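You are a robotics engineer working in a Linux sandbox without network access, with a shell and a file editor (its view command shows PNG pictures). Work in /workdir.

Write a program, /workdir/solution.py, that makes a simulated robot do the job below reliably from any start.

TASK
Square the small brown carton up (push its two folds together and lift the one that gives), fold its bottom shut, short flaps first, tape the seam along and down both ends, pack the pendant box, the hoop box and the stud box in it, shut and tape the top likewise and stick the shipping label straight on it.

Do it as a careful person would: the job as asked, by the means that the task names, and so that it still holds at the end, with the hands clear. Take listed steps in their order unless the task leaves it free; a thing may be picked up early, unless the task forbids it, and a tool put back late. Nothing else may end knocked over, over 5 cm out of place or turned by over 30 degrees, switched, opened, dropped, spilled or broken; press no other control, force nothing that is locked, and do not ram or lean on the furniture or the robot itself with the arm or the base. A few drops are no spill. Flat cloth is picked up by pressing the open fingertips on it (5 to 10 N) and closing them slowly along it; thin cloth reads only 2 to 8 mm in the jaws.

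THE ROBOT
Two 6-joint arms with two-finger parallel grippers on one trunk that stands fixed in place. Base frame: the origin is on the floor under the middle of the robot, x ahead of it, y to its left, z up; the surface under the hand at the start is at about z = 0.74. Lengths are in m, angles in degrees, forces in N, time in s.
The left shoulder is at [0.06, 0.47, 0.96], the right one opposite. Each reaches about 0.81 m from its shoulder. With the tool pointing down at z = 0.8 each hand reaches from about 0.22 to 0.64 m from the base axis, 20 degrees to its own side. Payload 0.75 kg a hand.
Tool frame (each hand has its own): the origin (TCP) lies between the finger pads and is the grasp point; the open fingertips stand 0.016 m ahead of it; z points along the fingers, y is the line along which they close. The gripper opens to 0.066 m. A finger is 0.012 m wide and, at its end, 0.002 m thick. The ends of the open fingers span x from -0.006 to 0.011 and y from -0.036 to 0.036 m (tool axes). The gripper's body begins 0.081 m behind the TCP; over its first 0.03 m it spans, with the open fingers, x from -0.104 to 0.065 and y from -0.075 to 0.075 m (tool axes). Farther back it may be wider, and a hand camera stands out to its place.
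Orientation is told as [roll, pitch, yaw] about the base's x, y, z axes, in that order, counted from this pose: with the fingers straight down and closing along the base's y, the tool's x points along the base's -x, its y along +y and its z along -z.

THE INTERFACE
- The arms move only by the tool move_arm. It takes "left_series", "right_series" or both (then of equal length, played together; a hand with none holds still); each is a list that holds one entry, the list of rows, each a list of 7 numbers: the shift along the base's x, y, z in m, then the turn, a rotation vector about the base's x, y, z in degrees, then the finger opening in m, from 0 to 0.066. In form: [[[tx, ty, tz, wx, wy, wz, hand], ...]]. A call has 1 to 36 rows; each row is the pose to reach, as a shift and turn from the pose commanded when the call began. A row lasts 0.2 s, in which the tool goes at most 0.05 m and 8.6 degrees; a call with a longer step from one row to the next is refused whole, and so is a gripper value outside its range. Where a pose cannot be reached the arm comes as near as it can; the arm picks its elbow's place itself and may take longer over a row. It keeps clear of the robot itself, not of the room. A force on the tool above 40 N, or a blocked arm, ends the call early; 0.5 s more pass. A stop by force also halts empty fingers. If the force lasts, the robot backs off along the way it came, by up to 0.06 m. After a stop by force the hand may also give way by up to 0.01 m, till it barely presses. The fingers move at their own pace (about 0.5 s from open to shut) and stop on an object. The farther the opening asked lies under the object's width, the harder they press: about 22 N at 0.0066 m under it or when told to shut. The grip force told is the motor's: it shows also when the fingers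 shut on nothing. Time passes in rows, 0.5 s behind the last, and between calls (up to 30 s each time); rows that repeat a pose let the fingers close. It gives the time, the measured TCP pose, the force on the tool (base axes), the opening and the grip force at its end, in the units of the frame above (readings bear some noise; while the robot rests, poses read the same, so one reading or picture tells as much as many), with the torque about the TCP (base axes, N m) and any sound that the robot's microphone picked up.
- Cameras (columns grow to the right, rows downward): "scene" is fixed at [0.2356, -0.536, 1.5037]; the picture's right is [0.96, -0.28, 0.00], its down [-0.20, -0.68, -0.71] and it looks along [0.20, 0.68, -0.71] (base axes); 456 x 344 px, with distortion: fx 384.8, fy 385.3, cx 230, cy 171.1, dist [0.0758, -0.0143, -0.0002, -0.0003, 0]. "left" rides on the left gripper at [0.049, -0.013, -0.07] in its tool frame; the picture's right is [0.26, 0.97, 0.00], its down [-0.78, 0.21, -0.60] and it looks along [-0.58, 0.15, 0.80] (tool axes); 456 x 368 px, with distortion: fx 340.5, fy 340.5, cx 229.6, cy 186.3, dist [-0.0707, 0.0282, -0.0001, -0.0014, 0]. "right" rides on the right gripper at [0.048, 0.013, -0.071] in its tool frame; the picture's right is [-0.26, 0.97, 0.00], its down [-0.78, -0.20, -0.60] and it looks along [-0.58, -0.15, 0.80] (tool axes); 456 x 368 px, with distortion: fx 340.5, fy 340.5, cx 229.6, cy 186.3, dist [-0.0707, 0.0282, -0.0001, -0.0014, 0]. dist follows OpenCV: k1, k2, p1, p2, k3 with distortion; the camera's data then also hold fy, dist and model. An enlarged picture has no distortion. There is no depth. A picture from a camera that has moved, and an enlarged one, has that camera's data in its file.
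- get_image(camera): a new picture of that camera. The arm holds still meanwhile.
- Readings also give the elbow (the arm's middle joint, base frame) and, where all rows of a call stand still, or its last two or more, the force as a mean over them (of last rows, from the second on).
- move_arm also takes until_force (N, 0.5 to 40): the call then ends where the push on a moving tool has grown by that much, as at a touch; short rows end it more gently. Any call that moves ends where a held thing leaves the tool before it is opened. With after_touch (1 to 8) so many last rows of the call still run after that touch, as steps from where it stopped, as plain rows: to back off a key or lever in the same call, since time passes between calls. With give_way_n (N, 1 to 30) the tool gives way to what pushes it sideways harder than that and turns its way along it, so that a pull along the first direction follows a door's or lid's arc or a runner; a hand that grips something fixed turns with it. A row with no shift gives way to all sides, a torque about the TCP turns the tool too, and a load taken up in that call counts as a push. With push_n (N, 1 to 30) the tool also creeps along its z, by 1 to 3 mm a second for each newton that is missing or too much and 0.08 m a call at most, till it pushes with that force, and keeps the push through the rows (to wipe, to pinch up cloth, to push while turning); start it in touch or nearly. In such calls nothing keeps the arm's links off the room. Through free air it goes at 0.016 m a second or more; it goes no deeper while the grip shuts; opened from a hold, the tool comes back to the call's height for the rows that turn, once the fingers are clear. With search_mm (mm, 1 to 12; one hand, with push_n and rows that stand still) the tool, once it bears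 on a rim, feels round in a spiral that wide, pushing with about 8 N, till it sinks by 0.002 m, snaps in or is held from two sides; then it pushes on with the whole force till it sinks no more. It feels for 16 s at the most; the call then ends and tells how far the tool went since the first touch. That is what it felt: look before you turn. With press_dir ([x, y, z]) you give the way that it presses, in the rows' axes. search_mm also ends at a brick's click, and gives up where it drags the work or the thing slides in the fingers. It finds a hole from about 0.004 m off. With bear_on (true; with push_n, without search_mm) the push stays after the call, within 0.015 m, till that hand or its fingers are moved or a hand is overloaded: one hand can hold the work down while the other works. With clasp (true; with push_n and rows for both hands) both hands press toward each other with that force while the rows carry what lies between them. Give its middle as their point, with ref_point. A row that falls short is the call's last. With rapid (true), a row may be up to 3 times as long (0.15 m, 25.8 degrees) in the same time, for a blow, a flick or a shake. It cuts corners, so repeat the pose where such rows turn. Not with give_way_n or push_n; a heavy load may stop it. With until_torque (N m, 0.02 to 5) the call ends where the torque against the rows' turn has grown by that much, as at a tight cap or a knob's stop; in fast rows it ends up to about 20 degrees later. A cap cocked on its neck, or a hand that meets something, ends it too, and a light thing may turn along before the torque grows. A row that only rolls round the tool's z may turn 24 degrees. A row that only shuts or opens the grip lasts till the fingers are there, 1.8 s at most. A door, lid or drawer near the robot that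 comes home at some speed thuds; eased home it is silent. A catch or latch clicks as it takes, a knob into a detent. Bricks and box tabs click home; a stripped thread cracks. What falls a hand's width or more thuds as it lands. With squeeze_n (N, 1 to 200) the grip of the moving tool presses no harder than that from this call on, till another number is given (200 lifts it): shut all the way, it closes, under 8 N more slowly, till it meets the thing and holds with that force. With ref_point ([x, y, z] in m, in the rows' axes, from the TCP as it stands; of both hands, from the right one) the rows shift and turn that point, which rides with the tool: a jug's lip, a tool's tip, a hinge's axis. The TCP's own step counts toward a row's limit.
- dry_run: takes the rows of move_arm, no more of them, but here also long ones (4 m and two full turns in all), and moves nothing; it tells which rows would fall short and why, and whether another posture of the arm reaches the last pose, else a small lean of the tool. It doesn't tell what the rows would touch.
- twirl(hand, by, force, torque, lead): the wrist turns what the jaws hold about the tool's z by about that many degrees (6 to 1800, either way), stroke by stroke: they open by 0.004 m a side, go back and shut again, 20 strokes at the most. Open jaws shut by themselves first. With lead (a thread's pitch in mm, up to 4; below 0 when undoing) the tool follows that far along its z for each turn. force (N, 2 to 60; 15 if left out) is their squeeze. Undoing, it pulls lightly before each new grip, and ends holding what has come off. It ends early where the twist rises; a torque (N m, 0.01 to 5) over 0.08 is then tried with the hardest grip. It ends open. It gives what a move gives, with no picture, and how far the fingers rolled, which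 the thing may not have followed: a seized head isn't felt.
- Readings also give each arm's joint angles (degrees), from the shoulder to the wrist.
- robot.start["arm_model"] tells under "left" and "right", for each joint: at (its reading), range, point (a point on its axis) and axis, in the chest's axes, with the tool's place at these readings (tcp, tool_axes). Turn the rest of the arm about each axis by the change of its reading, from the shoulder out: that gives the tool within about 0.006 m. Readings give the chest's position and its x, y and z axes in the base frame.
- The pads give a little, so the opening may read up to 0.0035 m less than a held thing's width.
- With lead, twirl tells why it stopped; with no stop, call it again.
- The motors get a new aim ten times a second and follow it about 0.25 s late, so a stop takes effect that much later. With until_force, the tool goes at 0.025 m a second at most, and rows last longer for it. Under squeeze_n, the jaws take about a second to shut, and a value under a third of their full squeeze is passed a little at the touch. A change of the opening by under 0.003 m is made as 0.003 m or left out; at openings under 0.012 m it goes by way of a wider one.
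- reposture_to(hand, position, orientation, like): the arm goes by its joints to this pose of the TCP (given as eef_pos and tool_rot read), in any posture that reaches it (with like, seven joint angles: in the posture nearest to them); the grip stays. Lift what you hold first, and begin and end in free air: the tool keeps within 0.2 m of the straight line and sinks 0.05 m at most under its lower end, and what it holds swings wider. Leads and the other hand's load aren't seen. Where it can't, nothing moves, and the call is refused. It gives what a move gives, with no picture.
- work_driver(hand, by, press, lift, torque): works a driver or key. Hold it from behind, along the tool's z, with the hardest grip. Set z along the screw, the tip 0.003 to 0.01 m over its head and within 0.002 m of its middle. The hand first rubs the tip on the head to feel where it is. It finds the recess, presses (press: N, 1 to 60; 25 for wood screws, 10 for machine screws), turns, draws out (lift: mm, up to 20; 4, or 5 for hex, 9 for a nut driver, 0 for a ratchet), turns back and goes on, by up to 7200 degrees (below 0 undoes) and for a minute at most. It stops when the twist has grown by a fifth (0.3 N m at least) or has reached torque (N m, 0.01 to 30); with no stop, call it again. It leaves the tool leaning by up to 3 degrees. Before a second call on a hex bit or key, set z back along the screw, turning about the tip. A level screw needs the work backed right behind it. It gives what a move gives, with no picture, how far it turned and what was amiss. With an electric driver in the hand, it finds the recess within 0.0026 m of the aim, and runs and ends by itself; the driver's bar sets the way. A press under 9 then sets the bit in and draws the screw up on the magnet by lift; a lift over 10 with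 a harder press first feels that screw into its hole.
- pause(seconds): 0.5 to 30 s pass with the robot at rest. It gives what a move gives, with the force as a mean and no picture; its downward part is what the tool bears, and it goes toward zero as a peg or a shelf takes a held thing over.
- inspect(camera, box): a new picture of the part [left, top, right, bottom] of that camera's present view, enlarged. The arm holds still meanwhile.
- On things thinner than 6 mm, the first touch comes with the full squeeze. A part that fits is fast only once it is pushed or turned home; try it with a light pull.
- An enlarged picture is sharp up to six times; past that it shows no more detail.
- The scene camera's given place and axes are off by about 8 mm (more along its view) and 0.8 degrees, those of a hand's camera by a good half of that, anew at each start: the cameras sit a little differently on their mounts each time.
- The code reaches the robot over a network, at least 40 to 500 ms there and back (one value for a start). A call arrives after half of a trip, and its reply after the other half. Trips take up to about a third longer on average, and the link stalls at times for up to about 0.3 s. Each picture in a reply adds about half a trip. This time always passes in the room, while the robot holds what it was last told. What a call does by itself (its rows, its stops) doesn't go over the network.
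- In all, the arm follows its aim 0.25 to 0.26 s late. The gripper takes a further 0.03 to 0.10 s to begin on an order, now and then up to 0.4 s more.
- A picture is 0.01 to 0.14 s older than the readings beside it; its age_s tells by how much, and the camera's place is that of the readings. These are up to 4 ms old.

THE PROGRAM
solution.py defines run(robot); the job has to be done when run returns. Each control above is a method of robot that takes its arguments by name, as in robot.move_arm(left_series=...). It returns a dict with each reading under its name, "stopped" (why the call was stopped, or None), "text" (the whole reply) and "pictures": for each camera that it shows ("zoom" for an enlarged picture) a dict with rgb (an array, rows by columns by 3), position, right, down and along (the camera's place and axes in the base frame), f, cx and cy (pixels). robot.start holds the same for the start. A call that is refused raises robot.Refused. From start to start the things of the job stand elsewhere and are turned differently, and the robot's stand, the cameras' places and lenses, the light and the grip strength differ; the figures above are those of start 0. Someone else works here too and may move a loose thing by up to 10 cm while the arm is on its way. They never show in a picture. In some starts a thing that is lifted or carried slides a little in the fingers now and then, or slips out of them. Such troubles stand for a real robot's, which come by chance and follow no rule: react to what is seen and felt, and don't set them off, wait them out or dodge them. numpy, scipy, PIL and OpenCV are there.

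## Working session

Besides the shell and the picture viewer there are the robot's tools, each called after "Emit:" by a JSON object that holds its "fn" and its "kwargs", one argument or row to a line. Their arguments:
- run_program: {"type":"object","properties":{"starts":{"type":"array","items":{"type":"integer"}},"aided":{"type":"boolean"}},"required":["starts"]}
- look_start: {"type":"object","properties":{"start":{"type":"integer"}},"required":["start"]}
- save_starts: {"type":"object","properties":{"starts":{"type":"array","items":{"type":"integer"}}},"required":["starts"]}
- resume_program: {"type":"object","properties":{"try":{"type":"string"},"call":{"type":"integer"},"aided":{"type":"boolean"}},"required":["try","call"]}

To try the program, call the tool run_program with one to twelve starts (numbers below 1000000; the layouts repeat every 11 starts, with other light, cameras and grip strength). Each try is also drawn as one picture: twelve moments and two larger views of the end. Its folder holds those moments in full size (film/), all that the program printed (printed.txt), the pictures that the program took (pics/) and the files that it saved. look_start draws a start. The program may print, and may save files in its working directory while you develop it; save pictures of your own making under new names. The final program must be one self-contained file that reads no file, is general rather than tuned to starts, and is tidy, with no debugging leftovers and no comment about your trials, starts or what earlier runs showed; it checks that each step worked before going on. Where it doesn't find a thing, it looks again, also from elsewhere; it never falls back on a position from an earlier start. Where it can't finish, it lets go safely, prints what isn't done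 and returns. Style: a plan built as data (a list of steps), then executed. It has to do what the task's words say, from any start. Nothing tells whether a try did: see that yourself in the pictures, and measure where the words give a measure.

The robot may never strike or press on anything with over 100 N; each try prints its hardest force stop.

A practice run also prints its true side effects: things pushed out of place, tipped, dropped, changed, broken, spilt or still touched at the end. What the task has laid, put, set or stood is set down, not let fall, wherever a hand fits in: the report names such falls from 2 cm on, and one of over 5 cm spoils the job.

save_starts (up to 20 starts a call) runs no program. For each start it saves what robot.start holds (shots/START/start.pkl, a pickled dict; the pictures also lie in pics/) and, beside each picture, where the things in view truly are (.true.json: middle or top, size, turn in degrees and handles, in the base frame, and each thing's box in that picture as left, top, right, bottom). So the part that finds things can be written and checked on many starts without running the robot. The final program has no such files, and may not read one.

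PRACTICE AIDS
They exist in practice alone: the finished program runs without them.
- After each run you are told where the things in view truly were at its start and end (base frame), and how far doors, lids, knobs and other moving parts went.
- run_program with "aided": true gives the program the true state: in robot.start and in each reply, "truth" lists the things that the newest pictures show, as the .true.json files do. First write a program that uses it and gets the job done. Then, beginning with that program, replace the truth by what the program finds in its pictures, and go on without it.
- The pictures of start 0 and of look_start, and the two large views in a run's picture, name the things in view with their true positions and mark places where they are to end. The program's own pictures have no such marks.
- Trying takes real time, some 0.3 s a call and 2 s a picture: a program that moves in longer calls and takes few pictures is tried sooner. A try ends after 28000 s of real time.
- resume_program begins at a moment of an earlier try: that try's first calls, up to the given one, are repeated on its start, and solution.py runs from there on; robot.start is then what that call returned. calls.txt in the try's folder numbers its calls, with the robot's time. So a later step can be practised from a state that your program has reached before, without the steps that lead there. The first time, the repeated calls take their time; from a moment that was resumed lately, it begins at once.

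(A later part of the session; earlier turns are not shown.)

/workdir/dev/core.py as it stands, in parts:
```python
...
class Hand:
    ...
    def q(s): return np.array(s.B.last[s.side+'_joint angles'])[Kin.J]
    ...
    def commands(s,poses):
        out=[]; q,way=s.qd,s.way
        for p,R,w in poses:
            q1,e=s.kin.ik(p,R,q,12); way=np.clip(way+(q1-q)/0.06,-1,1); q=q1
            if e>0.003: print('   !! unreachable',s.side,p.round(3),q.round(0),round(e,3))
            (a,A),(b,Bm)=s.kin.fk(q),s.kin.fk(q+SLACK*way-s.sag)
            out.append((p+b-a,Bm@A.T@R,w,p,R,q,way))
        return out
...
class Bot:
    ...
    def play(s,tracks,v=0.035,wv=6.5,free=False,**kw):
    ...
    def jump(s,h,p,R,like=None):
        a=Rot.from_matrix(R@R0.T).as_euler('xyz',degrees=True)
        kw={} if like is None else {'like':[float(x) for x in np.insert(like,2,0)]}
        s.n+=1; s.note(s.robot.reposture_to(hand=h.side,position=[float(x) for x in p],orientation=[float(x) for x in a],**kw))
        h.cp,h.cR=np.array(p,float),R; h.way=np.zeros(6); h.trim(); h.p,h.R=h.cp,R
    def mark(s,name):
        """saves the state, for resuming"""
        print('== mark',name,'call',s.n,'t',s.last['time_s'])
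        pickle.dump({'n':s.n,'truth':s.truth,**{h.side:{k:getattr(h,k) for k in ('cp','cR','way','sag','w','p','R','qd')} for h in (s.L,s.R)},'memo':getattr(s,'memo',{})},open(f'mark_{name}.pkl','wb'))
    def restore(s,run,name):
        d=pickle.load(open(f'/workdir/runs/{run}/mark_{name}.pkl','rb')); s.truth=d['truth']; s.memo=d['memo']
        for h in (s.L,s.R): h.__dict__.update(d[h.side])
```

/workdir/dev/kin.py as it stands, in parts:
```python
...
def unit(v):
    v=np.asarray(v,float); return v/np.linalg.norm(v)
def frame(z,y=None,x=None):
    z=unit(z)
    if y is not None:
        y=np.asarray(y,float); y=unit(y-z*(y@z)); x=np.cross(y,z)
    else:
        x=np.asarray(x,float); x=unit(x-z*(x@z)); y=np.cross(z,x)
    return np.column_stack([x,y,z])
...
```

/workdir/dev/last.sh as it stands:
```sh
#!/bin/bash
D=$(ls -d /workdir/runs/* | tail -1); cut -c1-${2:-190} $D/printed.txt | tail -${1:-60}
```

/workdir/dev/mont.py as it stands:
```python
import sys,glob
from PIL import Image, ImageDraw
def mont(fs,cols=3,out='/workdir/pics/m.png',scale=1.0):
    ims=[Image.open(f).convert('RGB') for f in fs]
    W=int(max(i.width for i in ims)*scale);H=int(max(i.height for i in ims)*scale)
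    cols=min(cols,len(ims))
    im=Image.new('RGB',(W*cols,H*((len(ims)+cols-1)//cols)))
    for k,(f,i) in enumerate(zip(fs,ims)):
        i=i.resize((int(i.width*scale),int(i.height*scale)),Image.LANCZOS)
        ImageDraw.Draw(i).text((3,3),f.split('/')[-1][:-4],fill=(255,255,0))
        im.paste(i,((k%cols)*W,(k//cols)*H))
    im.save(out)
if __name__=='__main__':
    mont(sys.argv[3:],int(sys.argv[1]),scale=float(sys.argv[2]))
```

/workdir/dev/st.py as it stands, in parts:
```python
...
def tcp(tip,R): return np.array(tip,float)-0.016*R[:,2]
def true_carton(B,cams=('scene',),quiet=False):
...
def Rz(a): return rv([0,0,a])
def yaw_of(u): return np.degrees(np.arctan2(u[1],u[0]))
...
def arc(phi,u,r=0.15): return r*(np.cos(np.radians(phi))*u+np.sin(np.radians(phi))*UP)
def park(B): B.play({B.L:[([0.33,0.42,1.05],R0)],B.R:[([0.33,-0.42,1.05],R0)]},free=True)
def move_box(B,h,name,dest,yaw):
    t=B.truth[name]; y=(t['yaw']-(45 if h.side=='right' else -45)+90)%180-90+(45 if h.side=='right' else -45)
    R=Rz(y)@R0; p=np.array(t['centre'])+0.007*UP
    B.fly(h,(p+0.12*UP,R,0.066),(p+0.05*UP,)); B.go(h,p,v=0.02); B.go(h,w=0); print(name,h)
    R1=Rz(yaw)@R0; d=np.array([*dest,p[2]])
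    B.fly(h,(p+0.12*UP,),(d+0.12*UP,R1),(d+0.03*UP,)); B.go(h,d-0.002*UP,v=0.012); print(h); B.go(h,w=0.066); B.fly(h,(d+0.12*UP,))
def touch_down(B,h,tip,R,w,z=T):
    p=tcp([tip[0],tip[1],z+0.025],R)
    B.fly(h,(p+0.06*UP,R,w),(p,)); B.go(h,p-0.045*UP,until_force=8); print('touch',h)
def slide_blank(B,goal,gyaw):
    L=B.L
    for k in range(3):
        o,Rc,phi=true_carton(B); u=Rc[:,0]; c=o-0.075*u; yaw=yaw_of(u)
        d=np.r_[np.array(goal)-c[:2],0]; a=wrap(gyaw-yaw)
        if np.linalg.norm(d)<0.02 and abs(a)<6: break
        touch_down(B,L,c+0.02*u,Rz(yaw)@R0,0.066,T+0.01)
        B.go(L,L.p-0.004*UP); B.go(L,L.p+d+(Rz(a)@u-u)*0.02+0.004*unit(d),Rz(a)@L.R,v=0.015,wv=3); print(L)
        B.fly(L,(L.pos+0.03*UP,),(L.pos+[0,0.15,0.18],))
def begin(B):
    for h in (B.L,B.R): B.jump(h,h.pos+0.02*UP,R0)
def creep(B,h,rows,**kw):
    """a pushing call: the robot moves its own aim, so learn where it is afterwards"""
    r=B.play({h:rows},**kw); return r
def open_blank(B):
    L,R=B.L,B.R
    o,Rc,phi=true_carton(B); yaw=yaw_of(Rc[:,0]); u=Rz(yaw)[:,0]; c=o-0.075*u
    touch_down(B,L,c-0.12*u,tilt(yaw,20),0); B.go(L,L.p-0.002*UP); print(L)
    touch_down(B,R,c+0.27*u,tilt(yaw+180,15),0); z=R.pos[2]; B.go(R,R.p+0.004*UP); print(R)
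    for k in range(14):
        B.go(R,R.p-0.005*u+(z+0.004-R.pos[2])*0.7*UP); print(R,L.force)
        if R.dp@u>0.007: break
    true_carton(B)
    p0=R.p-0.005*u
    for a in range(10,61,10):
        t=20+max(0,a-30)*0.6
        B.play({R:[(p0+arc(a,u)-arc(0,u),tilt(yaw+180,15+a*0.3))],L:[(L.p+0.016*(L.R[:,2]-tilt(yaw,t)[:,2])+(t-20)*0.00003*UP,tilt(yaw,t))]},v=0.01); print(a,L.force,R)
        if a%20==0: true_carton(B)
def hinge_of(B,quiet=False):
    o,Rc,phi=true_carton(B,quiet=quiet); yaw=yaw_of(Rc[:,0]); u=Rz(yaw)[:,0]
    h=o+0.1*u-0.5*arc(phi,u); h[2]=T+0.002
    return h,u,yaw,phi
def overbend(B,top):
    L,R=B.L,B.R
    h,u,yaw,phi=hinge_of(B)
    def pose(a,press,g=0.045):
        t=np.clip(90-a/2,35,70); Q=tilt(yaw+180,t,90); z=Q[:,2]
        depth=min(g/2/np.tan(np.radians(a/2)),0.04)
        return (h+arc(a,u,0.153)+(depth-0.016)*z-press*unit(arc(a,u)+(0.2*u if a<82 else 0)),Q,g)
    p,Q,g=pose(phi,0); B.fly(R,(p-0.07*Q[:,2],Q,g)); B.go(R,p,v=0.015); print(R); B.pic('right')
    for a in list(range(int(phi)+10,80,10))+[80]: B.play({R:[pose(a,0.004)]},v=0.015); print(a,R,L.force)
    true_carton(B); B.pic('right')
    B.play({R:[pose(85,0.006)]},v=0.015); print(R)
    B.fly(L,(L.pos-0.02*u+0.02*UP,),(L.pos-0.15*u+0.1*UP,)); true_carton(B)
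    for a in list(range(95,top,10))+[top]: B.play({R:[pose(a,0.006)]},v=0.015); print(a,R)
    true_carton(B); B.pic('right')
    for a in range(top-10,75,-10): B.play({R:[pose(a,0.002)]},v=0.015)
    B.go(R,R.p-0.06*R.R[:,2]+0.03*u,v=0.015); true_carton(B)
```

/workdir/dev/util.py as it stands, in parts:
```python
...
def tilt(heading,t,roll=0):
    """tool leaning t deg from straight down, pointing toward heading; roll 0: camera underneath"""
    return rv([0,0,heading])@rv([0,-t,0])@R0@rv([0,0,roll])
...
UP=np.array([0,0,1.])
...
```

Emit:
{"fn": "resume_program", "kwargs": {
  "try": "022_start7",
  "call": 57,
  "aided": true
}}

```text
start 7: the program ran to its end; ended at 128 s after 36 calls; force stops 1, the hardest at 40 N; side effects: none; picture: runs/023_start7/film.png
truly, at the start (base frame, m): pendant box middle [0.26, -0.044, 0.757], turned 0.0 degrees; small brown carton inside top [0.33, 0.275, 0.818], turned -90.0 degrees; hoop box middle [0.549, 0.082, 0.757], turned -180.0 degrees; stud box middle [0.413, -0.146, 0.757], turned 34.0 degrees; shipping label middle [0.563, -0.05, 0.815], turned -90.0 degrees; small brown carton right wall middle [0.37, 0.1, 0.744], turned to 2.0 degrees (shut 90.0, open 0.0); small brown carton left wall middle [0.37, 0.3, 0.748], turned to 2.0 degrees (shut 90.0, open 0.0); small brown carton back wall middle [0.37, 0.125, 0.751], turned to 178.0 degrees (shut 90.0, open 0.0); small brown carton right bottom flap middle [0.29, 0.1, 0.744], turned to -0.0 degrees (shut 90.0, open 0.0); small brown carton left top flap middle [0.45, 0.3, 0.748], turned to 0.0 degrees (shut 90.0, open 0.0); small brown carton front top flap middle [0.454, 0.275, 0.742], turned to 0.0 degrees (shut 90.0, open 0.0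); small brown carton back bottom flap middle [0.286, 0.125, 0.751], turned to 0.0 degrees (shut 90.0, open 0.0); small brown carton right top flap middle [0.45, 0.1, 0.744], turned to -0.0 degrees (shut 90.0, open 0.0); small brown carton left bottom flap middle [0.29, 0.3, 0.748], turned to 0.0 degrees (shut 90.0, open 0.0); small brown carton back top flap middle [0.454, 0.125, 0.751], turned to 0.0 degrees (shut 90.0, open 0.0); small brown carton front bottom flap middle [0.286, 0.275, 0.742], turned to 0.0 degrees (shut 90.0, open 0.0)
truly, at the end (base frame, m): small brown carton inside top [0.327, 0.27, 0.818], turned -92.0 degrees; hoop box middle [0.549, 0.082, 0.757], turned -180.0 degrees; shipping label middle [0.563, -0.05, 0.815], turned -90.0 degrees; small brown carton left wall middle [0.367, 0.294, 0.75], turned to 3.5 degrees (shut 90.0, open 0.0); small brown carton left top flap middle [0.447, 0.291, 0.75], turned to -0.1 degrees (shut 90.0, open 0.0); small brown carton front top flap middle [0.45, 0.265, 0.742], turned to 0.2 degrees (shut 90.0, open 0.0); small brown carton left bottom flap middle [0.287, 0.297, 0.75], turned to -0.2 degrees (shut 90.0, open 0.0); small brown carton front bottom flap middle [0.283, 0.272, 0.742], turned to 0.3 degrees (shut 90.0, open 0.0); red tape gun middle [0.404, 0.504, 0.769], turned 10.0 degrees; small brown carton back wall middle [0.36, 0.119, 0.755], turned to 176.5 degrees (shut 90.0, open 0.0); small brown carton back top flap middle [0.444, 0.116, 0.755], turned to 0.0 degrees (shut 90.0, open 0.0); small brown carton right wall middle [0.359, 0.094, 0.746], turned to 3.5 degrees (shut 90.0, open 0.0); small brown carton back bottom flap middle [0.277, 0.122, 0.755], turned to 0.0 degrees (shut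 90.0, open 0.0); small brown carton right bottom flap middle [0.28, 0.097, 0.746], turned to -0.0 degrees (shut 90.0, open 0.0); small brown carton right top flap middle [0.439, 0.091, 0.746], turned to -0.0 degrees (shut 90.0, open 0.0); label feeder middle [0.601, -0.05, 0.777], turned -90.0 degrees
truly, parts that move: small brown carton right wall turns from 90 (shut) to 0 (open) degrees: 2 at the start, 2 to 64.7 on the way, 3.5 at the end; small brown carton left wall turns from 90 (shut) to 0 (open) degrees: 2 at the start, 2 to 64.8 on the way, 3.5 at the end; small brown carton back wall turns from 90 (shut) to 0 (open) degrees: 178 at the start, 115.3 to 178 on the way, 176.5 at the end; small brown carton right bottom flap turns from 90 (shut) to 0 (open) degrees: -0 at the start, -0 to -0 on the way, -0 at the end; small brown carton left top flap turns from 90 (shut) to 0 (open) degrees: 0 at the start, -0.1 to 0 on the way, -0.1 at the end; small brown carton front top flap turns from 90 (shut) to 0 (open) degrees: 0 at the start, 0 to 0.9 on the way, 0.2 at the end; small brown carton back bottom flap turns from 90 (shut) to 0 (open) degrees: 0 at the start, 0 to 0 on the way, 0 at the end; small brown carton right top flap turns from 90 (shut) to 0 (open) degrees: -0 at the start, -0 to -0 on the way, -0 at the end
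v [ 1.   -0.03 -0.  ] phi 18.6 bB:0 bt:0 fB:1 ft:1 lB:0 lt:0 rB:0 rt:-0
r [ 0.3459 -0.087   0.7897] dp [11.  -6.4  7.1] dR [ 0.4 -0.1 -1.4] F [ -8.4 -16.   23.3] w 0.0455
28 r [ 0.3356 -0.0639  0.8052] dp [0.3 2.8 0.4] dR [-0.3 -0.3  0.4] F [-2.6 -3.8 -6. ] w 0.0455 [-4.6  3.5  8.2]
38 r [ 0.3359 -0.0514  0.826 ] dp [ 0.1  0.9 -0.9] dR [-0.5 -0.2  0.4] F [-1.9 -2.7 -6.4] w 0.0455 [-3.4  3.4  8.6]
48 r [ 0.3384 -0.0353  0.8448] dp [ 2.  -0.5  0.3] dR [-0.2 -0.2 -0.2] F [-1.2 -2.9 -6. ] w 0.0455 [-4.   4.1  9.6]
58 r [ 0.3395 -0.0134  0.862 ] dp [2.5 1.2 3.5] dR [-0.2 -0.8 -0.3] F [-2.  -3.4 -4. ] w 0.0452 [-3.6  4.8  7.7]
68 r [0.3422 0.0017 0.8737] dp [ 4.6 -0.7  1.5] dR [-0.3 -0.5 -0.8] F [-1.7 -3.1 -4.7] w 0.046 [-2.7  3.6  6.5]
78 r [0.3505 0.0162 0.8876] dp [12.3 -6.4  5.5] dR [ 0.5 -0.4 -1.7] F [ -4.4 -16.4   7.6] w 0.0442 [-3.5  7.6  8.6]
80 r [0.3523 0.0187 0.8909] dp [13.9 -8.2  7.4] dR [ 0.6 -0.6 -1.8] F [ -8.7 -21.9   9.1] w 0.0447 [-2.8  8.6 10.3]
  t109.3 carton [0.354 0.106 0.832] u [ 0.02 -0.93  0.36] v [1.   0.02 0.  ] phi 23.0 bB:0 bt:0 fB:1 ft:1 lB:0 lt:0 rB:0 rt:-0
r [0.3607 0.0273 0.8962] dp [22.1 -8.  13.5] dR [ 1.  -1.1 -2.6] F [ -4.5 -21.1  14.3] w 0.046
   stopped: stopped in row 3 (right hand): the held thing left the tool; the commanded pose is now the measured one
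  t113.0 carton [0.341 0.127 0.828] u [-0.01 -0.94  0.35] v [ 1.   -0.01  0.01] phi 21.30000000000001 bB:0 bt:0 fB:1 ft:1 lB:0 lt:0 rB:0
95 r [0.339  0.0603 0.8916] dp [-0.4  2.6  6.6] dR [ 0.7 -0.3 -0.6] F [-5.2 -8.8  1.7] w 0.0445
105 r [0.3411 0.0826 0.8901] dp [1.  2.  7.1] dR [ 1.2 -0.4 -0.8] F [ -6.  -12.6   1.5] w 0.0445
115 r [0.3516 0.0971 0.8841] dp [10.8 -5.9  7.5] dR [ 0.8 -0.5 -1.5] F [ -8.1 -21.2   5.1] w 0.0445
125 r [0.3654 0.1112 0.8816] dp [ 23.9 -12.4  15.7] dR [ 1.  -1.3 -2.2] F [-10.8 -34.   12.4] w 0.0445
   stopped: stopped in row 2 (right hand): the force on the tool passed its limit at 40 N (the readings are from after the stop); the commanded pose is now the measured one
135 r [0.378  0.1188 0.8728] dp [0. 0. 0.] dR [0. 0. 0.] F [ 9.4 15.3 -0.6] w 0.0457
  t118.9 carton [0.374 0.214 0.826] u [ 0.03 -0.89  0.46] v [ 1.    0.04 -0.  ] phi 2.0 bB:0 bt:0 fB:0 ft:0 lB:-0 lt:-0 rB:0
   stopped: stopped in row 3 (right hand): the held thing left the tool; the commanded pose is now the measured one
  t127.4 carton [0.364 0.194 0.748] u [-0.04 -1.    0.  ] v [ 1.   -0.04  0.  ] phi 3.5 bB:0 bt:0 fB:0 ft:0 lB:-0 lt:-0 rB:-0
== mark square call 35 t 127.4
```

```bash
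cd /workdir; head -5 runs/023_start7/printed.txt; python3 dev/mont.py 3 1 $(ls runs/023_start7/pics/*right*.png | tail -3 | head -2) $(ls runs/023_start7/pics/*scene*.png | tail -4 | head -1)
```

```text
  t87.6 carton [0.34  0.071 0.767] u [-0.03 -1.    0.  ] v [ 1.   -0.03 -0.  ] phi 18.6 bB:0 bt:0 fB:1 ft:1 lB:0 lt:0 rB:0 rt:-0
  t87.6 carton [0.34  0.071 0.767] u [-0.03 -1.    0.  ] v [ 1.   -0.03 -0.  ] phi 18.6 bB:0 bt:0 fB:1 ft:1 lB:0 lt:0 rB:0 rt:-0
  t87.6 carton [0.34  0.071 0.767] u [-0.03 -1.    0.  ] v [ 1.   -0.03 -0.  ] phi 18.6 bB:0 bt:0 fB:1 ft:1 lB:0 lt:0 rB:0 rt:-0
r [ 0.3459 -0.087   0.7897] dp [11.  -6.4  7.1] dR [ 0.4 -0.1 -1.4] F [ -8.4 -16.   23.3] w 0.0455
28 r [ 0.3356 -0.0639  0.8052] dp [0.3 2.8 0.4] dR [-0.3 -0.3  0.4] F [-2.6 -3.8 -6. ] w 0.0455 [-4.6  3.5  8.2]
```

View /workdir/pics/m.png

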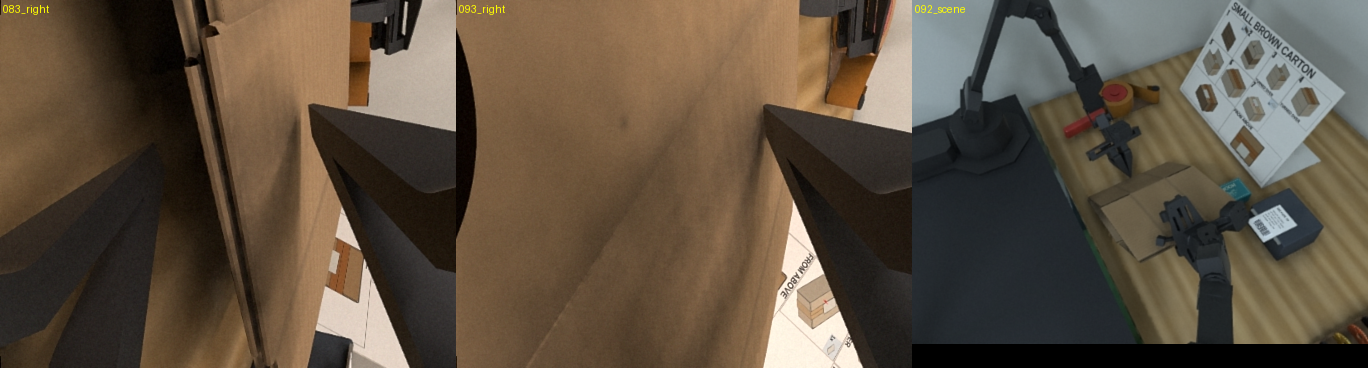

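```bash
cd /workdir
cat > solution.py <<'E'
import sys,time; sys.path.insert(0,'/workdir/dev')
from st import *
def run(robot):
    B=Bot(robot); L,R=B.L,B.R; B.restore('022_start7','open'); yaw=-90; u=Rz(yaw)[:,0]
    tip=L.p+0.016*L.R[:,2]+0.005*UP
    B.go(L,tcp(tip,tilt(yaw,47)),tilt(yaw,47)); print(L)
    tip=R.pos+0.016*R.R[:,2]; h=tip-arc(65,u); Q=R.R
    def at(a,pr): return (tcp(h+arc(a,u,0.15-pr),Q),Q)
    B.play({R:[at(70,0.006),at(77,0.006),at(84,0.007)]},v=0.01); print(R,L); true_carton(B)
    B.fly(L,(L.pos-0.02*u+0.02*UP,),(L.pos-0.15*u+0.1*UP,)); true_carton(B)
    for a in range(94,135,10): B.play({R:[at(a,0.007 if a<110 else 0.004)]},v=0.015); print(a,R); true_carton(B)
    B.play({R:[at(a,0) for a in (124,114,104)]},v=0.015); true_carton(B)
    B.fly(R,(R.p+0.05*UP,),(R.p+0.1*UP+0.2*u,)); true_carton(B); B.mark('square')
E
```

```text
(no output)
```

Emit:
{"fn": "resume_program", "kwargs": {
  "try": "022_start7",
  "call": 57,
  "aided": true
}}

```text
start 7: the program ran to its end; ended at 100 s after 19 calls; force stops 0; side effects: none; picture: runs/024_start7/film.png
truly, at the start (base frame, m): pendant box middle [0.26, -0.044, 0.757], turned 0.0 degrees; small brown carton inside top [0.33, 0.275, 0.818], turned -90.0 degrees; hoop box middle [0.549, 0.082, 0.757], turned -180.0 degrees; stud box middle [0.413, -0.146, 0.757], turned 34.0 degrees; shipping label middle [0.563, -0.05, 0.815], turned -90.0 degrees; small brown carton right wall middle [0.37, 0.1, 0.744], turned to 2.0 degrees (shut 90.0, open 0.0); small brown carton left wall middle [0.37, 0.3, 0.748], turned to 2.0 degrees (shut 90.0, open 0.0); small brown carton back wall middle [0.37, 0.125, 0.751], turned to 178.0 degrees (shut 90.0, open 0.0); small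 brown carton right bottom flap middle [0.29, 0.1, 0.744], turned to -0.0 degrees (shut 90.0, open 0.0); small brown carton left top flap middle [0.45, 0.3, 0.748], turned to 0.0 degrees (shut 90.0, open 0.0); small brown carton front top flap middle [0.454, 0.275, 0.742], turned to 0.0 degrees (shut 90.0, open 0.0); small brown carton back bottom flap middle [0.286, 0.125, 0.751], turned to 0.0 degrees (shut 90.0, open 0.0); small brown carton right top flap middle [0.45, 0.1, 0.744], turned to -0.0 degrees (shut 90.0, open 0.0); small brown carton left bottom flap middle [0.29, 0.3, 0.748], turned to 0.0 degrees (shut 90.0, open 0.0); small brown carton back top flap middle [0.454, 0.125, 0.751], turned to 0.0 degrees (shut 90.0, open 0.0); small brown carton front bottom flap middle [0.286, 0.275, 0.742], turned to 0.0 degrees (shut 90.0, open 0.0)
truly, at the end (base frame, m): small brown carton middle [0.344, 0.201, 0.742], turned -91.0 degrees; small brown carton inside top [0.305, 0.202, 0.818], turned -91.0 degrees; hoop box middle [0.549, 0.082, 0.757], turned -180.0 degrees; shipping label middle [0.563, -0.05, 0.815], turned -90.0 degrees; red tape gun middle [0.404, 0.504, 0.769], turned 10.0 degrees; small brown carton left wall middle [0.345, 0.235, 0.779], turned to 26.6 degrees (shut 90.0, open 0.0); small brown carton left top flap middle [0.425, 0.233, 0.779], turned to 0.0 degrees (shut 90.0, open 0.0); small brown carton left bottom flap middle [0.265, 0.237, 0.779], turned to 0.0 degrees (shut 90.0, open 0.0); small brown carton front top flap middle [0.428, 0.199, 0.742], turned to 0.0 degrees (shut 90.0, open 0.0); small brown carton front bottom flap middle [0.261, 0.203, 0.742], turned to 0.1 degrees (shut 90.0, open 0.0); small brown carton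 back wall middle [0.341, 0.067, 0.813], turned to 153.4 degrees (shut 90.0, open 0.0); small brown carton right wall middle [0.341, 0.033, 0.776], turned to 26.6 degrees (shut 90.0, open 0.0); small brown carton back top flap middle [0.425, 0.065, 0.813], turned to 0.0 degrees (shut 90.0, open 0.0); small brown carton back bottom flap middle [0.258, 0.069, 0.813], turned to 0.0 degrees (shut 90.0, open 0.0); small brown carton right top flap middle [0.421, 0.031, 0.776], turned to -0.0 degrees (shut 90.0, open 0.0); small brown carton right bottom flap middle [0.261, 0.035, 0.776], turned to 0.0 degrees (shut 90.0, open 0.0)
truly, parts that move: small brown carton right wall turns from 90 (shut) to 0 (open) degrees: 2 at the start, 2 to 83.7 on the way, 26.6 at the end; small brown carton left wall turns from 90 (shut) to 0 (open) degrees: 2 at the start, 2 to 83.7 on the way, 26.6 at the end; small brown carton back wall turns from 90 (shut) to 0 (open) degrees: 178 at the start, 96.3 to 178 on the way, 153.4 at the end; small brown carton right bottom flap turns from 90 (shut) to 0 (open) degrees: -0 at the start, -0 to -0 on the way, 0 at the end; small brown carton left top flap turns from 90 (shut) to 0 (open) degrees: 0 at the start, 0 to 0 on the way, 0 at the end; small brown carton front top flap turns from 90 (shut) to 0 (open) degrees: 0 at the start, 0 to 0.1 on the way, 0 at the end; small brown carton back bottom flap turns from 90 (shut) to 0 (open) degrees: 0 at the start, 0 to 0 on the way, 0 at the end; small brown carton right top flap turns from 90 (shut) to 0 (open) degrees: -0 at the start, -0 to -0 on the way, -0 at the end
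l [0.3458 0.2472 0.7624] dp [2.1 1.3 6.5] dR [-0.4 -1.   0.8] F [-7.9  5.8 12.8] w 0.0
r [0.3513 0.0129 0.9117] dp [ 2.2 -3.4  9.5] dR [ 0.3 -0.1 -0.2] F [ -4.4 -10.8   4.1] w 0.0 l [0.3463 0.2473 0.762 ] dp [2.6 1.4 6.1] dR [-0.5 -1.2  0.6] F [-5.6  3.6 11.1] w 0.0
  t86.1 carton [0.346 0.137 0.821] u [ 0.01 -1.   -0.03] v [ 1.    0.01 -0.  ] phi 83.7 bB:0 bt:0 fB:0 ft:0 lB:0 lt:0 rB:0 rt:-0
  t88.2 carton [0.343 0.134 0.777] u [-0.02 -1.    0.  ] v [ 1.   -0.02 -0.  ] phi 26.599999999999994 bB:0 bt:0 fB:0 ft:0 lB:0 lt:0 rB:0 rt:-0
94 r [0.343  0.0382 0.9037] dp [-6.1 -3.1  1.1] dR [-0.6  0.1  0.8] F [ -6.7 -10.2  -0.3] w 0.0
  t89.5 carton [0.343 0.134 0.777] u [-0.02 -1.    0.  ] v [ 1.   -0.02 -0.  ] phi 26.599999999999994 bB:0 bt:0 fB:0 ft:0 lB:0 lt:0 rB:0 rt:-0
104 r [0.3439 0.0638 0.8976] dp [-5.2 -2.1 -1.1] dR [-0.7  0.1  0.8] F [ -7.1 -12.1   0. ] w 0.0
  t90.8 carton [0.343 0.134 0.777] u [-0.02 -1.    0.  ] v [ 1.   -0.02 -0.  ] phi 26.599999999999994 bB:0 bt:0 fB:0 ft:0 lB:0 lt:0 rB:0 rt:-0
114 r [0.3437 0.0876 0.8933] dp [-5.4 -3.1 -0. ] dR [-0.8  0.1  0.8] F [ -6.5 -13.2   1.7] w 0.0
  t92.1 carton [0.343 0.134 0.777] u [-0.02 -1.    0.  ] v [ 1.   -0.02 -0.  ] phi 26.599999999999994 bB:0 bt:0 fB:0 ft:0 lB:0 lt:0 rB:0 rt:-0
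124 r [0.342  0.109  0.8802] dp [-7.1 -3.9 -0.8] dR [-0.8  0.1  0.8] F [ -7.5 -13.7  -0.4] w 0.0
  t93.4 carton [0.343 0.134 0.777] u [-0.02 -1.    0.  ] v [ 1.   -0.02 -0.  ] phi 26.599999999999994 bB:0 bt:0 fB:0 ft:0 lB:0 lt:0 rB:0 rt:-0
134 r [0.3415 0.1303 0.8626] dp [-7.6 -2.4 -2.4] dR [-0.9  0.1  0.7] F [ -9.4 -15.6  -0.1] w 0.0
  t94.7 carton [0.343 0.134 0.777] u [-0.02 -1.    0.  ] v [ 1.   -0.02 -0.  ] phi 26.599999999999994 bB:0 bt:0 fB:0 ft:0 lB:0 lt:0 rB:0 rt:-0
  t96.8 carton [0.343 0.134 0.777] u [-0.02 -1.    0.  ] v [ 1.   -0.02 -0.  ] phi 26.599999999999994 bB:0 bt:0 fB:0 ft:0 lB:0 lt:0 rB:0 rt:-0
  t99.3 carton [0.343 0.134 0.777] u [-0.02 -1.    0.  ] v [ 1.   -0.02 -0.  ] phi 26.6 bB:0 bt:0 fB:0 ft:0 lB:0 lt:0 rB:0 rt:-0
== mark square call 19 t 99.3
```

```bash
cd /workdir; python3 - <<'E'
s=open('/workdir/dev/st.py').read()
i=s.index('def creep')
s=s[:i]+'''def open_blank(B):
    L,R=B.L,B.R
    o,Rc,phi=true_carton(B); yaw=yaw_of(Rc[:,0]); u=Rz(yaw)[:,0]; c=o-0.075*u
    touch_down(B,L,c-0.12*u,tilt(yaw,42),0); B.go(L,L.p-0.002*UP); print(L)
    touch_down(B,R,c+0.27*u,tilt(yaw+180,15),0); z=R.pos[2]; B.fly(R,(R.p+0.004*UP,))
    for k in range(14):
        p=R.p-0.005*u; p[2]+=(z+0.004-R.pos[2])*(1 if k==0 else 0.7)
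        B.go(R,p)
        if R.dp@u>0.007: break
    print(k,R,L.force)
    tip=R.p+0.016*R.R[:,2]-0.005*u; h=tip-arc(2,u)
    def at(a): Q=tilt(yaw+180,15+a*0.25); return tcp(h+arc(a,u)+0.005*u*np.clip((a-35)/30,0,1)-0.003*UP*np.clip((a-35)/30,0,1),Q),Q
    B.play({R:[at(a) for a in range(10,81,10)]},v=0.01); print(R,L); true_carton(B)
    B.play({R:[at(a) for a in range(70,29,-10)]},v=0.02); B.fly(R,(R.p+0.07*u+0.02*UP,)); 
def hinge_of(B,quiet=False):
    o,Rc,phi=true_carton(B,quiet=quiet); yaw=yaw_of(Rc[:,0]); u=Rz(yaw)[:,0]
    h=o+0.1*u-0.5*arc(phi,u); h[2]=T+0.002
    return h,u,yaw,phi
def overbend(B,top):
    L,R=B.L,B.R
    h,u,yaw,phi=hinge_of(B); v=np.cross(UP,u)
    def pose(a,push=0,down=0):
        k=min(a,95); b=np.interp(k,[phi,95],[0.024,0.034])
        C=h+arc(a,u)+0.002*UP+0.002*u/np.tan(np.radians(k/2)); P1=C-(b+0.004)*u; P2=C-arc(k,u,b)
        y=unit(P1-P2); z=np.cross(y,v); z*=-np.sign(z@u)
        Q=frame(z,y=y); Q=Q if Q[0,0]>0 else frame(z,y=-y)
        return tcp((P1+P2)/2-push*u-down*UP,Q),Q,np.linalg.norm(P1-P2)
    p,Q,g=pose(phi); B.fly(R,(p-0.06*Q[:,2],Q,0.04)); B.go(R,p,v=0.015); B.go(R,w=g); print(R); B.pic('right')
    for a in list(range(int(phi)+10,76,10))+[82]: B.play({R:[pose(a,0.005,0.003)]},v=0.01); print(a,R,L.force,true_carton(B,quiet=True)[2])
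    B.play({R:[pose(84,0.002,0.007)]},v=0.015); print(R); B.pic('right')
    B.fly(L,(L.pos-0.02*u+0.004*UP,),(L.pos-0.1*u+0.04*UP,),(L.pos-0.15*u+0.15*UP,)); true_carton(B)
    for a in list(range(95,top,10))+[top]: B.play({R:[pose(a,0.002,0.006 if a<110 else 0.002)]},v=0.01); print(a,R)
    true_carton(B); B.pic('right')
    B.play({R:[pose(a,0,-0.003) for a in range(top-10,89,-10)]},v=0.015)
    B.go(R,R.p-0.06*R.R[:,2],v=0.015); true_carton(B)
'''
open('/workdir/dev/st.py','w').write(s)
E
cat > solution.py <<'E'
import sys,time; sys.path.insert(0,'/workdir/dev')
from st import *
def run(robot):
    B=Bot(robot); L,R=B.L,B.R; B.scene=robot.start['pictures']['scene']
    begin(B)
    move_box(B,R,'pendant box',[0.29,-0.56],0)
    move_box(B,R,'stud box',[0.29,-0.47],0)
    park(B)
    slide_blank(B,[0.345,0.04],-90); B.mark('slid')
    open_blank(B); B.mark('open')
    overbend(B,136); B.mark('square')
E
```

```text
(no output)
```

Emit:
{"fn": "run_program", "kwargs": {
  "starts": [7],
  "aided": true
}}

```text
start 7: the program ran to its end; ended at 126 s after 89 calls; force stops 0; side effects: none; picture: runs/025_start7/film.png
truly, at the start (base frame, m): pendant box middle [0.26, -0.044, 0.757], turned 0.0 degrees; small brown carton inside top [0.33, 0.275, 0.818], turned -90.0 degrees; hoop box middle [0.549, 0.082, 0.757], turned -180.0 degrees; stud box middle [0.413, -0.146, 0.757], turned 34.0 degrees; shipping label middle [0.563, -0.05, 0.815], turned -90.0 degrees; small brown carton right wall middle [0.37, 0.1, 0.744], turned to 2.0 degrees (shut 90.0, open 0.0); small brown carton left wall middle [0.37, 0.3, 0.748], turned to 2.0 degrees (shut 90.0, open 0.0); small brown carton back wall middle [0.37, 0.125, 0.751], turned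 to 178.0 degrees (shut 90.0, open 0.0); small brown carton right bottom flap middle [0.29, 0.1, 0.744], turned to -0.0 degrees (shut 90.0, open 0.0); small brown carton left top flap middle [0.45, 0.3, 0.748], turned to 0.0 degrees (shut 90.0, open 0.0); small brown carton front top flap middle [0.454, 0.275, 0.742], turned to 0.0 degrees (shut 90.0, open 0.0); small brown carton back bottom flap middle [0.286, 0.125, 0.751], turned to 0.0 degrees (shut 90.0, open 0.0); small brown carton right top flap middle [0.45, 0.1, 0.744], turned to -0.0 degrees (shut 90.0, open 0.0); small brown carton left bottom flap middle [0.29, 0.3, 0.748], turned to 0.0 degrees (shut 90.0, open 0.0); small brown carton back top flap middle [0.454, 0.125, 0.751], turned to 0.0 degrees (shut 90.0, open 0.0); small brown carton front bottom flap middle [0.286, 0.275, 0.742], turned to 0.0 degrees (shut 90.0, open 0.0)
truly, at the end (base frame, m): small brown carton inside top [0.323, 0.086, 0.818], turned -91.0 degrees; hoop box middle [0.549, 0.082, 0.757], turned -180.0 degrees; shipping label middle [0.563, -0.05, 0.815], turned -90.0 degrees; small brown carton back wall middle [0.36, -0.065, 0.751], turned to 178.0 degrees (shut 90.0, open 0.0); small brown carton back top flap middle [0.444, -0.066, 0.751], turned to 0.3 degrees (shut 90.0, open 0.0); small brown carton back bottom flap middle [0.276, -0.064, 0.751], turned to 0.3 degrees (shut 90.0, open 0.0); small brown carton left wall middle [0.363, 0.11, 0.748], turned to 2.0 degrees (shut 90.0, open 0.0); red tape gun middle [0.404, 0.504, 0.769], turned 10.0 degrees; small brown carton front top flap middle [0.446, 0.084, 0.742], turned to 0.0 degrees (shut 90.0, open 0.0); small brown carton front bottom flap middle [0.279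, 0.086, 0.742], turned to 0.1 degrees (shut 90.0, open 0.0); small brown carton left top flap middle [0.443, 0.109, 0.748], turned to 0.1 degrees (shut 90.0, open 0.0); small brown carton left bottom flap middle [0.283, 0.111, 0.748], turned to 0.1 degrees (shut 90.0, open 0.0); label feeder middle [0.601, -0.05, 0.777], turned -90.0 degrees; black fan pendant middle [0.505, -0.315, 0.77], turned -90.0 degrees; gold fan pendant middle [0.541, -0.315, 0.77], turned -90.0 degrees; leaflet middle [0.739, 0.28, 0.873], turned -90.0 degrees
truly, parts that move: small brown carton right wall turns from 90 (shut) to 0 (open) degrees: 2 at the start, 2 to 2 on the way, 2 at the end; small brown carton left wall turns from 90 (shut) to 0 (open) degrees: 2 at the start, 2 to 2 on the way, 2 at the end; small brown carton back wall turns from 90 (shut) to 0 (open) degrees: 178 at the start, 178 to 178 on the way, 178 at the end; small brown carton right bottom flap turns from 90 (shut) to 0 (open) degrees: -0 at the start, -0 to 0.1 on the way, 0.1 at the end; small brown carton left top flap turns from 90 (shut) to 0 (open) degrees: 0 at the start, 0 to 0.1 on the way, 0.1 at the end; small brown carton front top flap turns from 90 (shut) to 0 (open) degrees: 0 at the start, 0 to 0.1 on the way, 0 at the end; small brown carton back bottom flap turns from 90 (shut) to 0 (open) degrees: 0 at the start, 0 to 0.3 on the way, 0.3 at the end; small brown carton right top flap turns from 90 (shut) to 0 (open) degrees: -0 at the start, -0 to 0.1 on the way, 0.1 at the end
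nreachable right [ 0.364 -0.058  0.869] [  44.   24.  105.   57.   32. -175.] 0.018
   !! unreachable right [ 0.364 -0.049  0.873] [  44.   25.  104.   58.   32. -175.] 0.019
   !! unreachable right [ 0.363 -0.041  0.877] [  45.   25.  103.   60.   33. -175.] 0.02
   !! unreachable right [ 0.362 -0.032  0.881] [  45.   26.  101.   61.   33. -175.] 0.02
   !! unreachable right [ 0.361 -0.023  0.885] [  46.   26.  100.   62.   34. -175.] 0.021
   # right hand out of reach, approached as far as the arm can: row 12 (row 12: joint 6 at its end (1 is at the shoulder); short by 0.007 m and 2.0 degrees)
   short r [ 0.3757 -0.0875  0.856 ] dp [ 14.7 -64.2 -28.7] dR [-9.5 -3.9 -4.5] F [-5.3 -5.6  3. ] w 0.0428
82 r [ 0.3757 -0.0875  0.856 ] dp [0. 0. 0.] dR [0. 0. 0.] F [-5.3 -5.6  3. ] w 0.0428 [-1.8  0.2  1.1] 2.0
   !! unreachable right [ 0.373 -0.074  0.861] [  43.   23.  107.   52.   29. -175.] 0.003
   !! unreachable right [ 0.37  -0.061  0.866] [  44.   24.  105.   54.   30. -175.] 0.006
   !! unreachable right [ 0.367 -0.048  0.871] [  45.   25.  103.   56.   31. -175.] 0.009
   !! unreachable right [ 0.364 -0.035  0.876] [  45.   26.  101.   58.   32. -175.] 0.012
   !! unreachable right [ 0.361 -0.021  0.881] [  46.   27.   99.   60.   34. -175.] 0.015
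   # right hand out of reach, approached as far as the arm can: row 5 (row 5: joint 6 at its end (1 is at the shoulder); short by 0.005 m and 2.0 degrees)
r [ 0.3662 -0.0259  0.8742] dp [ 5.2 -4.6 -7.1] dR [-2.5 -1.2 -2.1] F [-6.1 -7.5  2.6] w 0.0457
  t113.8 carton [0.361 0.01  0.746] u [-0.01 -1.    0.  ] v [ 1.   -0.01  0.  ] phi 2.0 bB:0 bt:0 fB:0 ft:0 lB:0 lt:0
95 r [0.3672 0.0028 0.8773] dp [ 5.8 -3.5 -5.5] dR [-1.8 -1.5 -1.9] F [-5.9 -8.1  1.7] w 0.0527
105 r [0.3661 0.0299 0.8721] dp [ 4.4 -2.1 -6.2] dR [-2.  -1.6 -1.8] F [-5.8 -8.7  0.5] w 0.0527
115 r [0.3682 0.0543 0.8683] dp [ 6.2 -2.3 -5. ] dR [-2.1 -1.6 -1.8] F [-7.8 -9.6  0.8] w 0.0527
125 r [0.3682 0.0754 0.8528] dp [ 5.9 -3.8 -7.5] dR [-1.7 -1.4 -1.6] F [ -7.7 -10.3   0.8] w 0.0527
135 r [0.3678 0.0953 0.835 ] dp [ 5.2 -3.9 -8.5] dR [-1.6 -1.4 -1.5] F [ -7.6 -12.2   2.1] w 0.0527
136 r [0.3689 0.0975 0.8341] dp [ 6.3 -3.6 -7.5] dR [-1.5 -1.5 -1.5] F [ -7.6 -12.    0.9] w 0.0527
  t121.2 carton [0.361 0.01  0.746] u [-0.01 -1.    0.  ] v [ 1.   -0.01  0.  ] phi 2.0 bB:0 bt:0 fB:0 ft:0 lB:0 lt:0
  t125.6 carton [0.361 0.01  0.746] u [-0.01 -1.    0.  ] v [ 1.   -0.01  0.  ] phi 2.0 bB:0 bt:0 fB:0 ft:0 lB:0 lt:0
== mark square call 89 t 125.6
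```

```bash
cd /workdir; dev/last.sh 40 | head -22
```

```text
   short r [ 0.3773 -0.1888  0.8096] dp [  16.6 -140.9  -69.5] dR [-25.   -5.   -6.1] F [-1.1 -0.4 -3.6] w 0.0338
72 r [ 0.3773 -0.1888  0.8096] dp [0. 0. 0.] dR [0. 0. 0.] F [-1.1 -0.4 -3.6] w 0.0338 [-0.6  0.9  0.8] 2.0
   !! unreachable right [ 0.376 -0.171  0.818] [  36.   20.  118.   42.   25. -175.] 0.004
   !! unreachable right [ 0.375 -0.163  0.821] [  37.   21.  117.   43.   25. -175.] 0.005
   !! unreachable right [ 0.374 -0.154  0.825] [  37.   21.  117.   44.   26. -175.] 0.007
   !! unreachable right [ 0.373 -0.145  0.829] [  38.   21.  116.   46.   27. -175.] 0.008
   !! unreachable right [ 0.372 -0.137  0.833] [  38.   21.  115.   47.   27. -175.] 0.01
   !! unreachable right [ 0.371 -0.128  0.837] [  39.   21.  114.   48.   28. -175.] 0.011
   !! unreachable right [ 0.37  -0.119  0.841] [  40.   21.  113.   49.   28. -175.] 0.012
   !! unreachable right [ 0.37  -0.11   0.845] [  40.   22.  112.   51.   29. -175.] 0.013
   !! unreachable right [ 0.369 -0.102  0.849] [  41.   22.  111.   52.   29. -175.] 0.014
   !! unreachable right [ 0.368 -0.093  0.853] [  41.   22.  110.   53.   30. -175.] 0.015
   !! unreachable right [ 0.367 -0.084  0.857] [  42.   23.  109.   54.   31. -175.] 0.016
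   !! unreachable right [ 0.366 -0.076  0.861] [  42.   23.  107.   55.   31. -175.] 0.017
   !! unreachable right [ 0.365 -0.067  0.865] [  43.   24.  106.   56.   32. -175.] 0.018
   !! unreachable right [ 0.364 -0.058  0.869] [  44.   24.  105.   57.   32. -175.] 0.018
   !! unreachable right [ 0.364 -0.049  0.873] [  44.   25.  104.   58.   32. -175.] 0.019
   !! unreachable right [ 0.363 -0.041  0.877] [  45.   25.  103.   60.   33. -175.] 0.02
   !! unreachable right [ 0.362 -0.032  0.881] [  45.   26.  101.   61.   33. -175.] 0.02
   !! unreachable right [ 0.361 -0.023  0.885] [  46.   26.  100.   62.   34. -175.] 0.021
   # right hand out of reach, approached as far as the arm can: row 12 (row 12: joint 6 at its end (1 is at the shoulder); short by 0.007 m and 2.0 degrees)
   short r [ 0.3757 -0.0875  0.856 ] dp [ 14.7 -64.2 -28.7] dR [-9.5 -3.9 -4.5] F [-5.3 -5.6  3. ] w 0.0428
```

```bash
cd /workdir; grep -v "!!" runs/025_start7/printed.txt | cut -c1-200 | sed -n 5,18p; python3 - <<'E'
s=open('/workdir/dev/core.py').read()
s=s.replace("if e>0.003: print('   !! unreachable',s.side,p.round(3),q.round(0),round(e,3))","if e>0.006: raise Exception(f'unreachable {s.side} {p.round(3)} z {R[:,2].round(2)} q {q.round(0)} {e:.3f}')")
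open('/workdir/dev/core.py','w').write(s)
E
```

```text
  t31.6 carton [0.37  0.2   0.746] u [-0. -1.  0.] v [ 1. -0. -0.] phi 2.0 bB:0 fB:0 ft:0 lB:0 lt:0
touch l [0.3696 0.2537 0.767 ] dp [0. 0. 0.] dR [0. 0. 0.] F [-0.1  0.8  2.6] w 0.066
l [0.3447 0.0154 0.7693] dp [0.5 0.6 6.3] dR [ 0.  -0.3  0.4] F [-5.2  8.1  1.8] w 0.066
  t45.0 carton [0.37  0.2   0.746] u [-0. -1.  0.] v [ 1. -0.  0.] phi 2.0 bB:0 bt:0 fB:0 ft:-0 lB:0 lt:0 rB:0 rt:-0
touch l [0.3692 0.2557 0.767 ] dp [0. 0. 0.] dR [0. 0. 0.] F [-0.6  1.   1.5] w 0.066
l [0.3549 0.0153 0.7641] dp [11.1 -1.4  1.1] dR [-0.7 -1.   0.3] F [-4.4 10.8  8.3] w 0.066
  t56.6 carton [ 0.352 -0.042  0.746] u [ 0.04 -1.    0.  ] v [1.   0.04 0.  ] phi 2.0 bB:0 bt:0 fB:0 ft:0 lB:0 lt:0
== mark slid call 30 t 56.6
  t56.6 carton [ 0.352 -0.042  0.746] u [ 0.04 -1.    0.  ] v [1.   0.04 0.  ] phi 2.0 bB:0 bt:0 fB:0 ft:0 lB:0 lt:0
touch l [0.3422 0.1628 0.76  ] dp [0. 0. 0.] dR [0. 0. 0.] F [ 1.1 -0.5 -1.1] w 0.0
l [0.3438 0.1627 0.7601] dp [ 1.6 -0.1  2.1] dR [-0.1 -0.3  0.3] F [-1.   2.7  7.4] w 0.0
touch r [ 0.3596 -0.2412  0.7603] dp [0. 0. 0.] dR [0. 0. 0.] F [1.2 1.3 2.7] w 0.0
11 r [ 0.3553 -0.1921  0.7626] dp [ -1.7 -10.8  -7.1] dR [-1.   0.8 -0.4] F [ -7.3 -13.1   4.7] w 0.0 [-0.3  3.6  1.9]
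   stopped: stopped in row 22 (right hand): the arm was blocked (hand on something outside); the commanded pose is now the measured one
```

```bash
cd /workdir; grep -v "!!" runs/025_start7/printed.txt | cut -c1-250 | sed -n 19,22p; ls runs/025_start7/pics | head -30 | tr '\n' ' '; python3 dev/mont.py 3 1.2 $(ls runs/025_start7/pics/*scene*.png | sed -n '5,7p')
```

```text
r [ 0.3974 -0.1494  0.8903] dp [0. 0. 0.] dR [0. 0. 0.] F [5.5 3.3 0.3] w 0.0 l [0.3551 0.1799 0.7603] dp [12.9 17.1  2.3] dR [ 0.6 -0.4  2.8] F [-1.2  1.9  3.8] w 0.0
  t84.6 carton [0.379 0.022 0.811] u [ 0.1  -0.92  0.37] v [0.99 0.11 0.  ] phi 2.0 bB:0 bt:0 fB:0 ft:0 lB:0 lt:0 rB:0 rt:-0
== mark open call 53 t 89.2
  t89.2 carton [0.361 0.011 0.746] u [-0.01 -1.    0.  ] v [ 1.   -0.01 -0.  ] phi 2.0 bB:0 bt:0 fB:0 ft:-0 lB:0 lt:0 rt:0
000_left.json 000_left.png 000_right.json 000_right.png 000_scene.json 000_scene.png 023_scene.json 023_scene.png 031_scene.json 031_scene.png 039_scene.json 039_scene.png 040_scene.json 040_scene.png 065_scene.json 065_scene.png 068_scene.json 068_scene.png 073_right.json 073_right.png 075_scene.json 075_scene.png 077_scene.json 077_scene.png 079_scene.json 079_scene.png 081_scene.json 081_scene.png 083_scene.json 083_scene.png 
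```

View /workdir/pics/m.png

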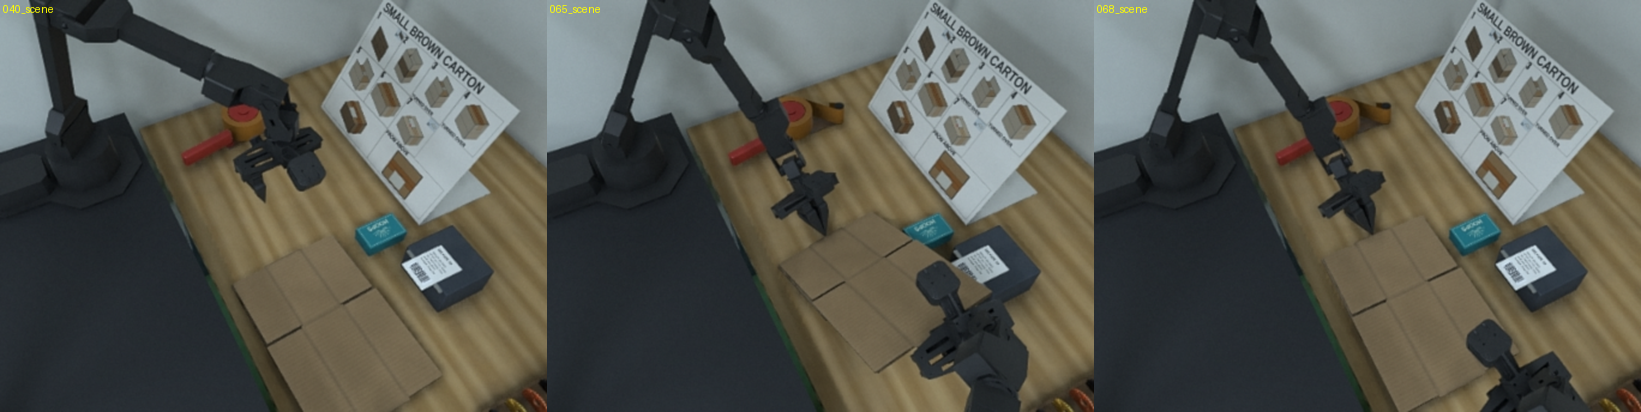

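```bash
cd /workdir
python3 - <<'E'
s=open('/workdir/dev/st.py').read()
s=s.replace("Q=Q if Q[0,0]>0","Q=Q if Q[0,0]<0")
s=s.replace("""        B.go(L,L.p-0.004*UP); B.go(L,L.p+d+(Rz(a)@u-u)*0.02+0.004*unit(d),Rz(a)@L.R,v=0.015,wv=3); print(L)
        B.fly(L,(L.pos+0.03*UP,),(L.pos+[0,0.15,0.18],))""","""        p=L.p; B.play({L:[(p,)]*3+[(p+d+(Rz(a)@u-u)*0.02+0.004*unit(d),Rz(a)@L.R)]},v=0.012,wv=3,push_n=7); print(L)
        B.go(L,L.p+0.05*UP); B.jump(L,L.pos+[0,0.15,0.15],R0)""")
s=s.replace("tilt(yaw,42),0); B.go(L,L.p-0.002*UP); print(L)","tilt(yaw,19,180),0); B.go(L,L.p-0.002*UP); print(L)")
s=s.replace("B.fly(R,(R.p+0.004*UP,))","B.fly(R,(R.p+0.005*UP,))").replace("(z+0.004-R.pos[2])","(z+0.005-R.pos[2])").replace("R.dp@u>0.007","R.dp@u>0.005")
s=s.replace("tip=R.p+0.016*R.R[:,2]-0.005*u; h=tip-arc(2,u)","tip=R.pos+0.016*R.R[:,2]-0.015*u; h=tip-arc(2,u)")
s=s.replace("+0.005*u*np.clip((a-35)/30,0,1)-0.003*UP","+0.009*u*np.clip((a-35)/30,0,1)-0.003*UP")
s=s.replace("    B.play({R:[at(a) for a in range(10,81,10)]},v=0.01); print(R,L); true_carton(B)\n","    B.play({R:[at(a) for a in (10,20,30)]},v=0.01); print(R,L); true_carton(B)\n    B.play({R:[at(a) for a in (40,50,60,70,77)]},v=0.01); print(R,L); true_carton(B)\n")
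s=s.replace("    h,u,yaw,phi=hinge_of(B); v=np.cross(UP,u)\n","    h,u,yaw,phi=hinge_of(B); v=np.cross(UP,u); assert phi>20\n    tip=L.pos+0.016*L.R[:,2]-0.004*u; Q=tilt(yaw,35,180); B.go(L,L.p+0.015*UP-0.003*u); B.fly(L,(tcp(tip+0.015*UP,Q),Q)); B.go(L,L.p-0.03*UP,until_force=8); print(L)\n    h,u,yaw,phi=hinge_of(B)\n")
open('/workdir/dev/st.py','w').write(s)
E
cat > solution.py <<'E'
import sys,time; sys.path.insert(0,'/workdir/dev')
from st import *
def run(robot):
    B=Bot(robot); L,R=B.L,B.R; B.scene=robot.start['pictures']['scene']
    begin(B)
    move_box(B,R,'pendant box',[0.29,-0.56],0)
    move_box(B,R,'stud box',[0.29,-0.47],0)
    park(B)
    slide_blank(B,[0.345,0.04],-90); B.mark('slid')
    open_blank(B); B.mark('open')
    overbend(B,136); B.mark('square')
E
```

```text
(no output)
```

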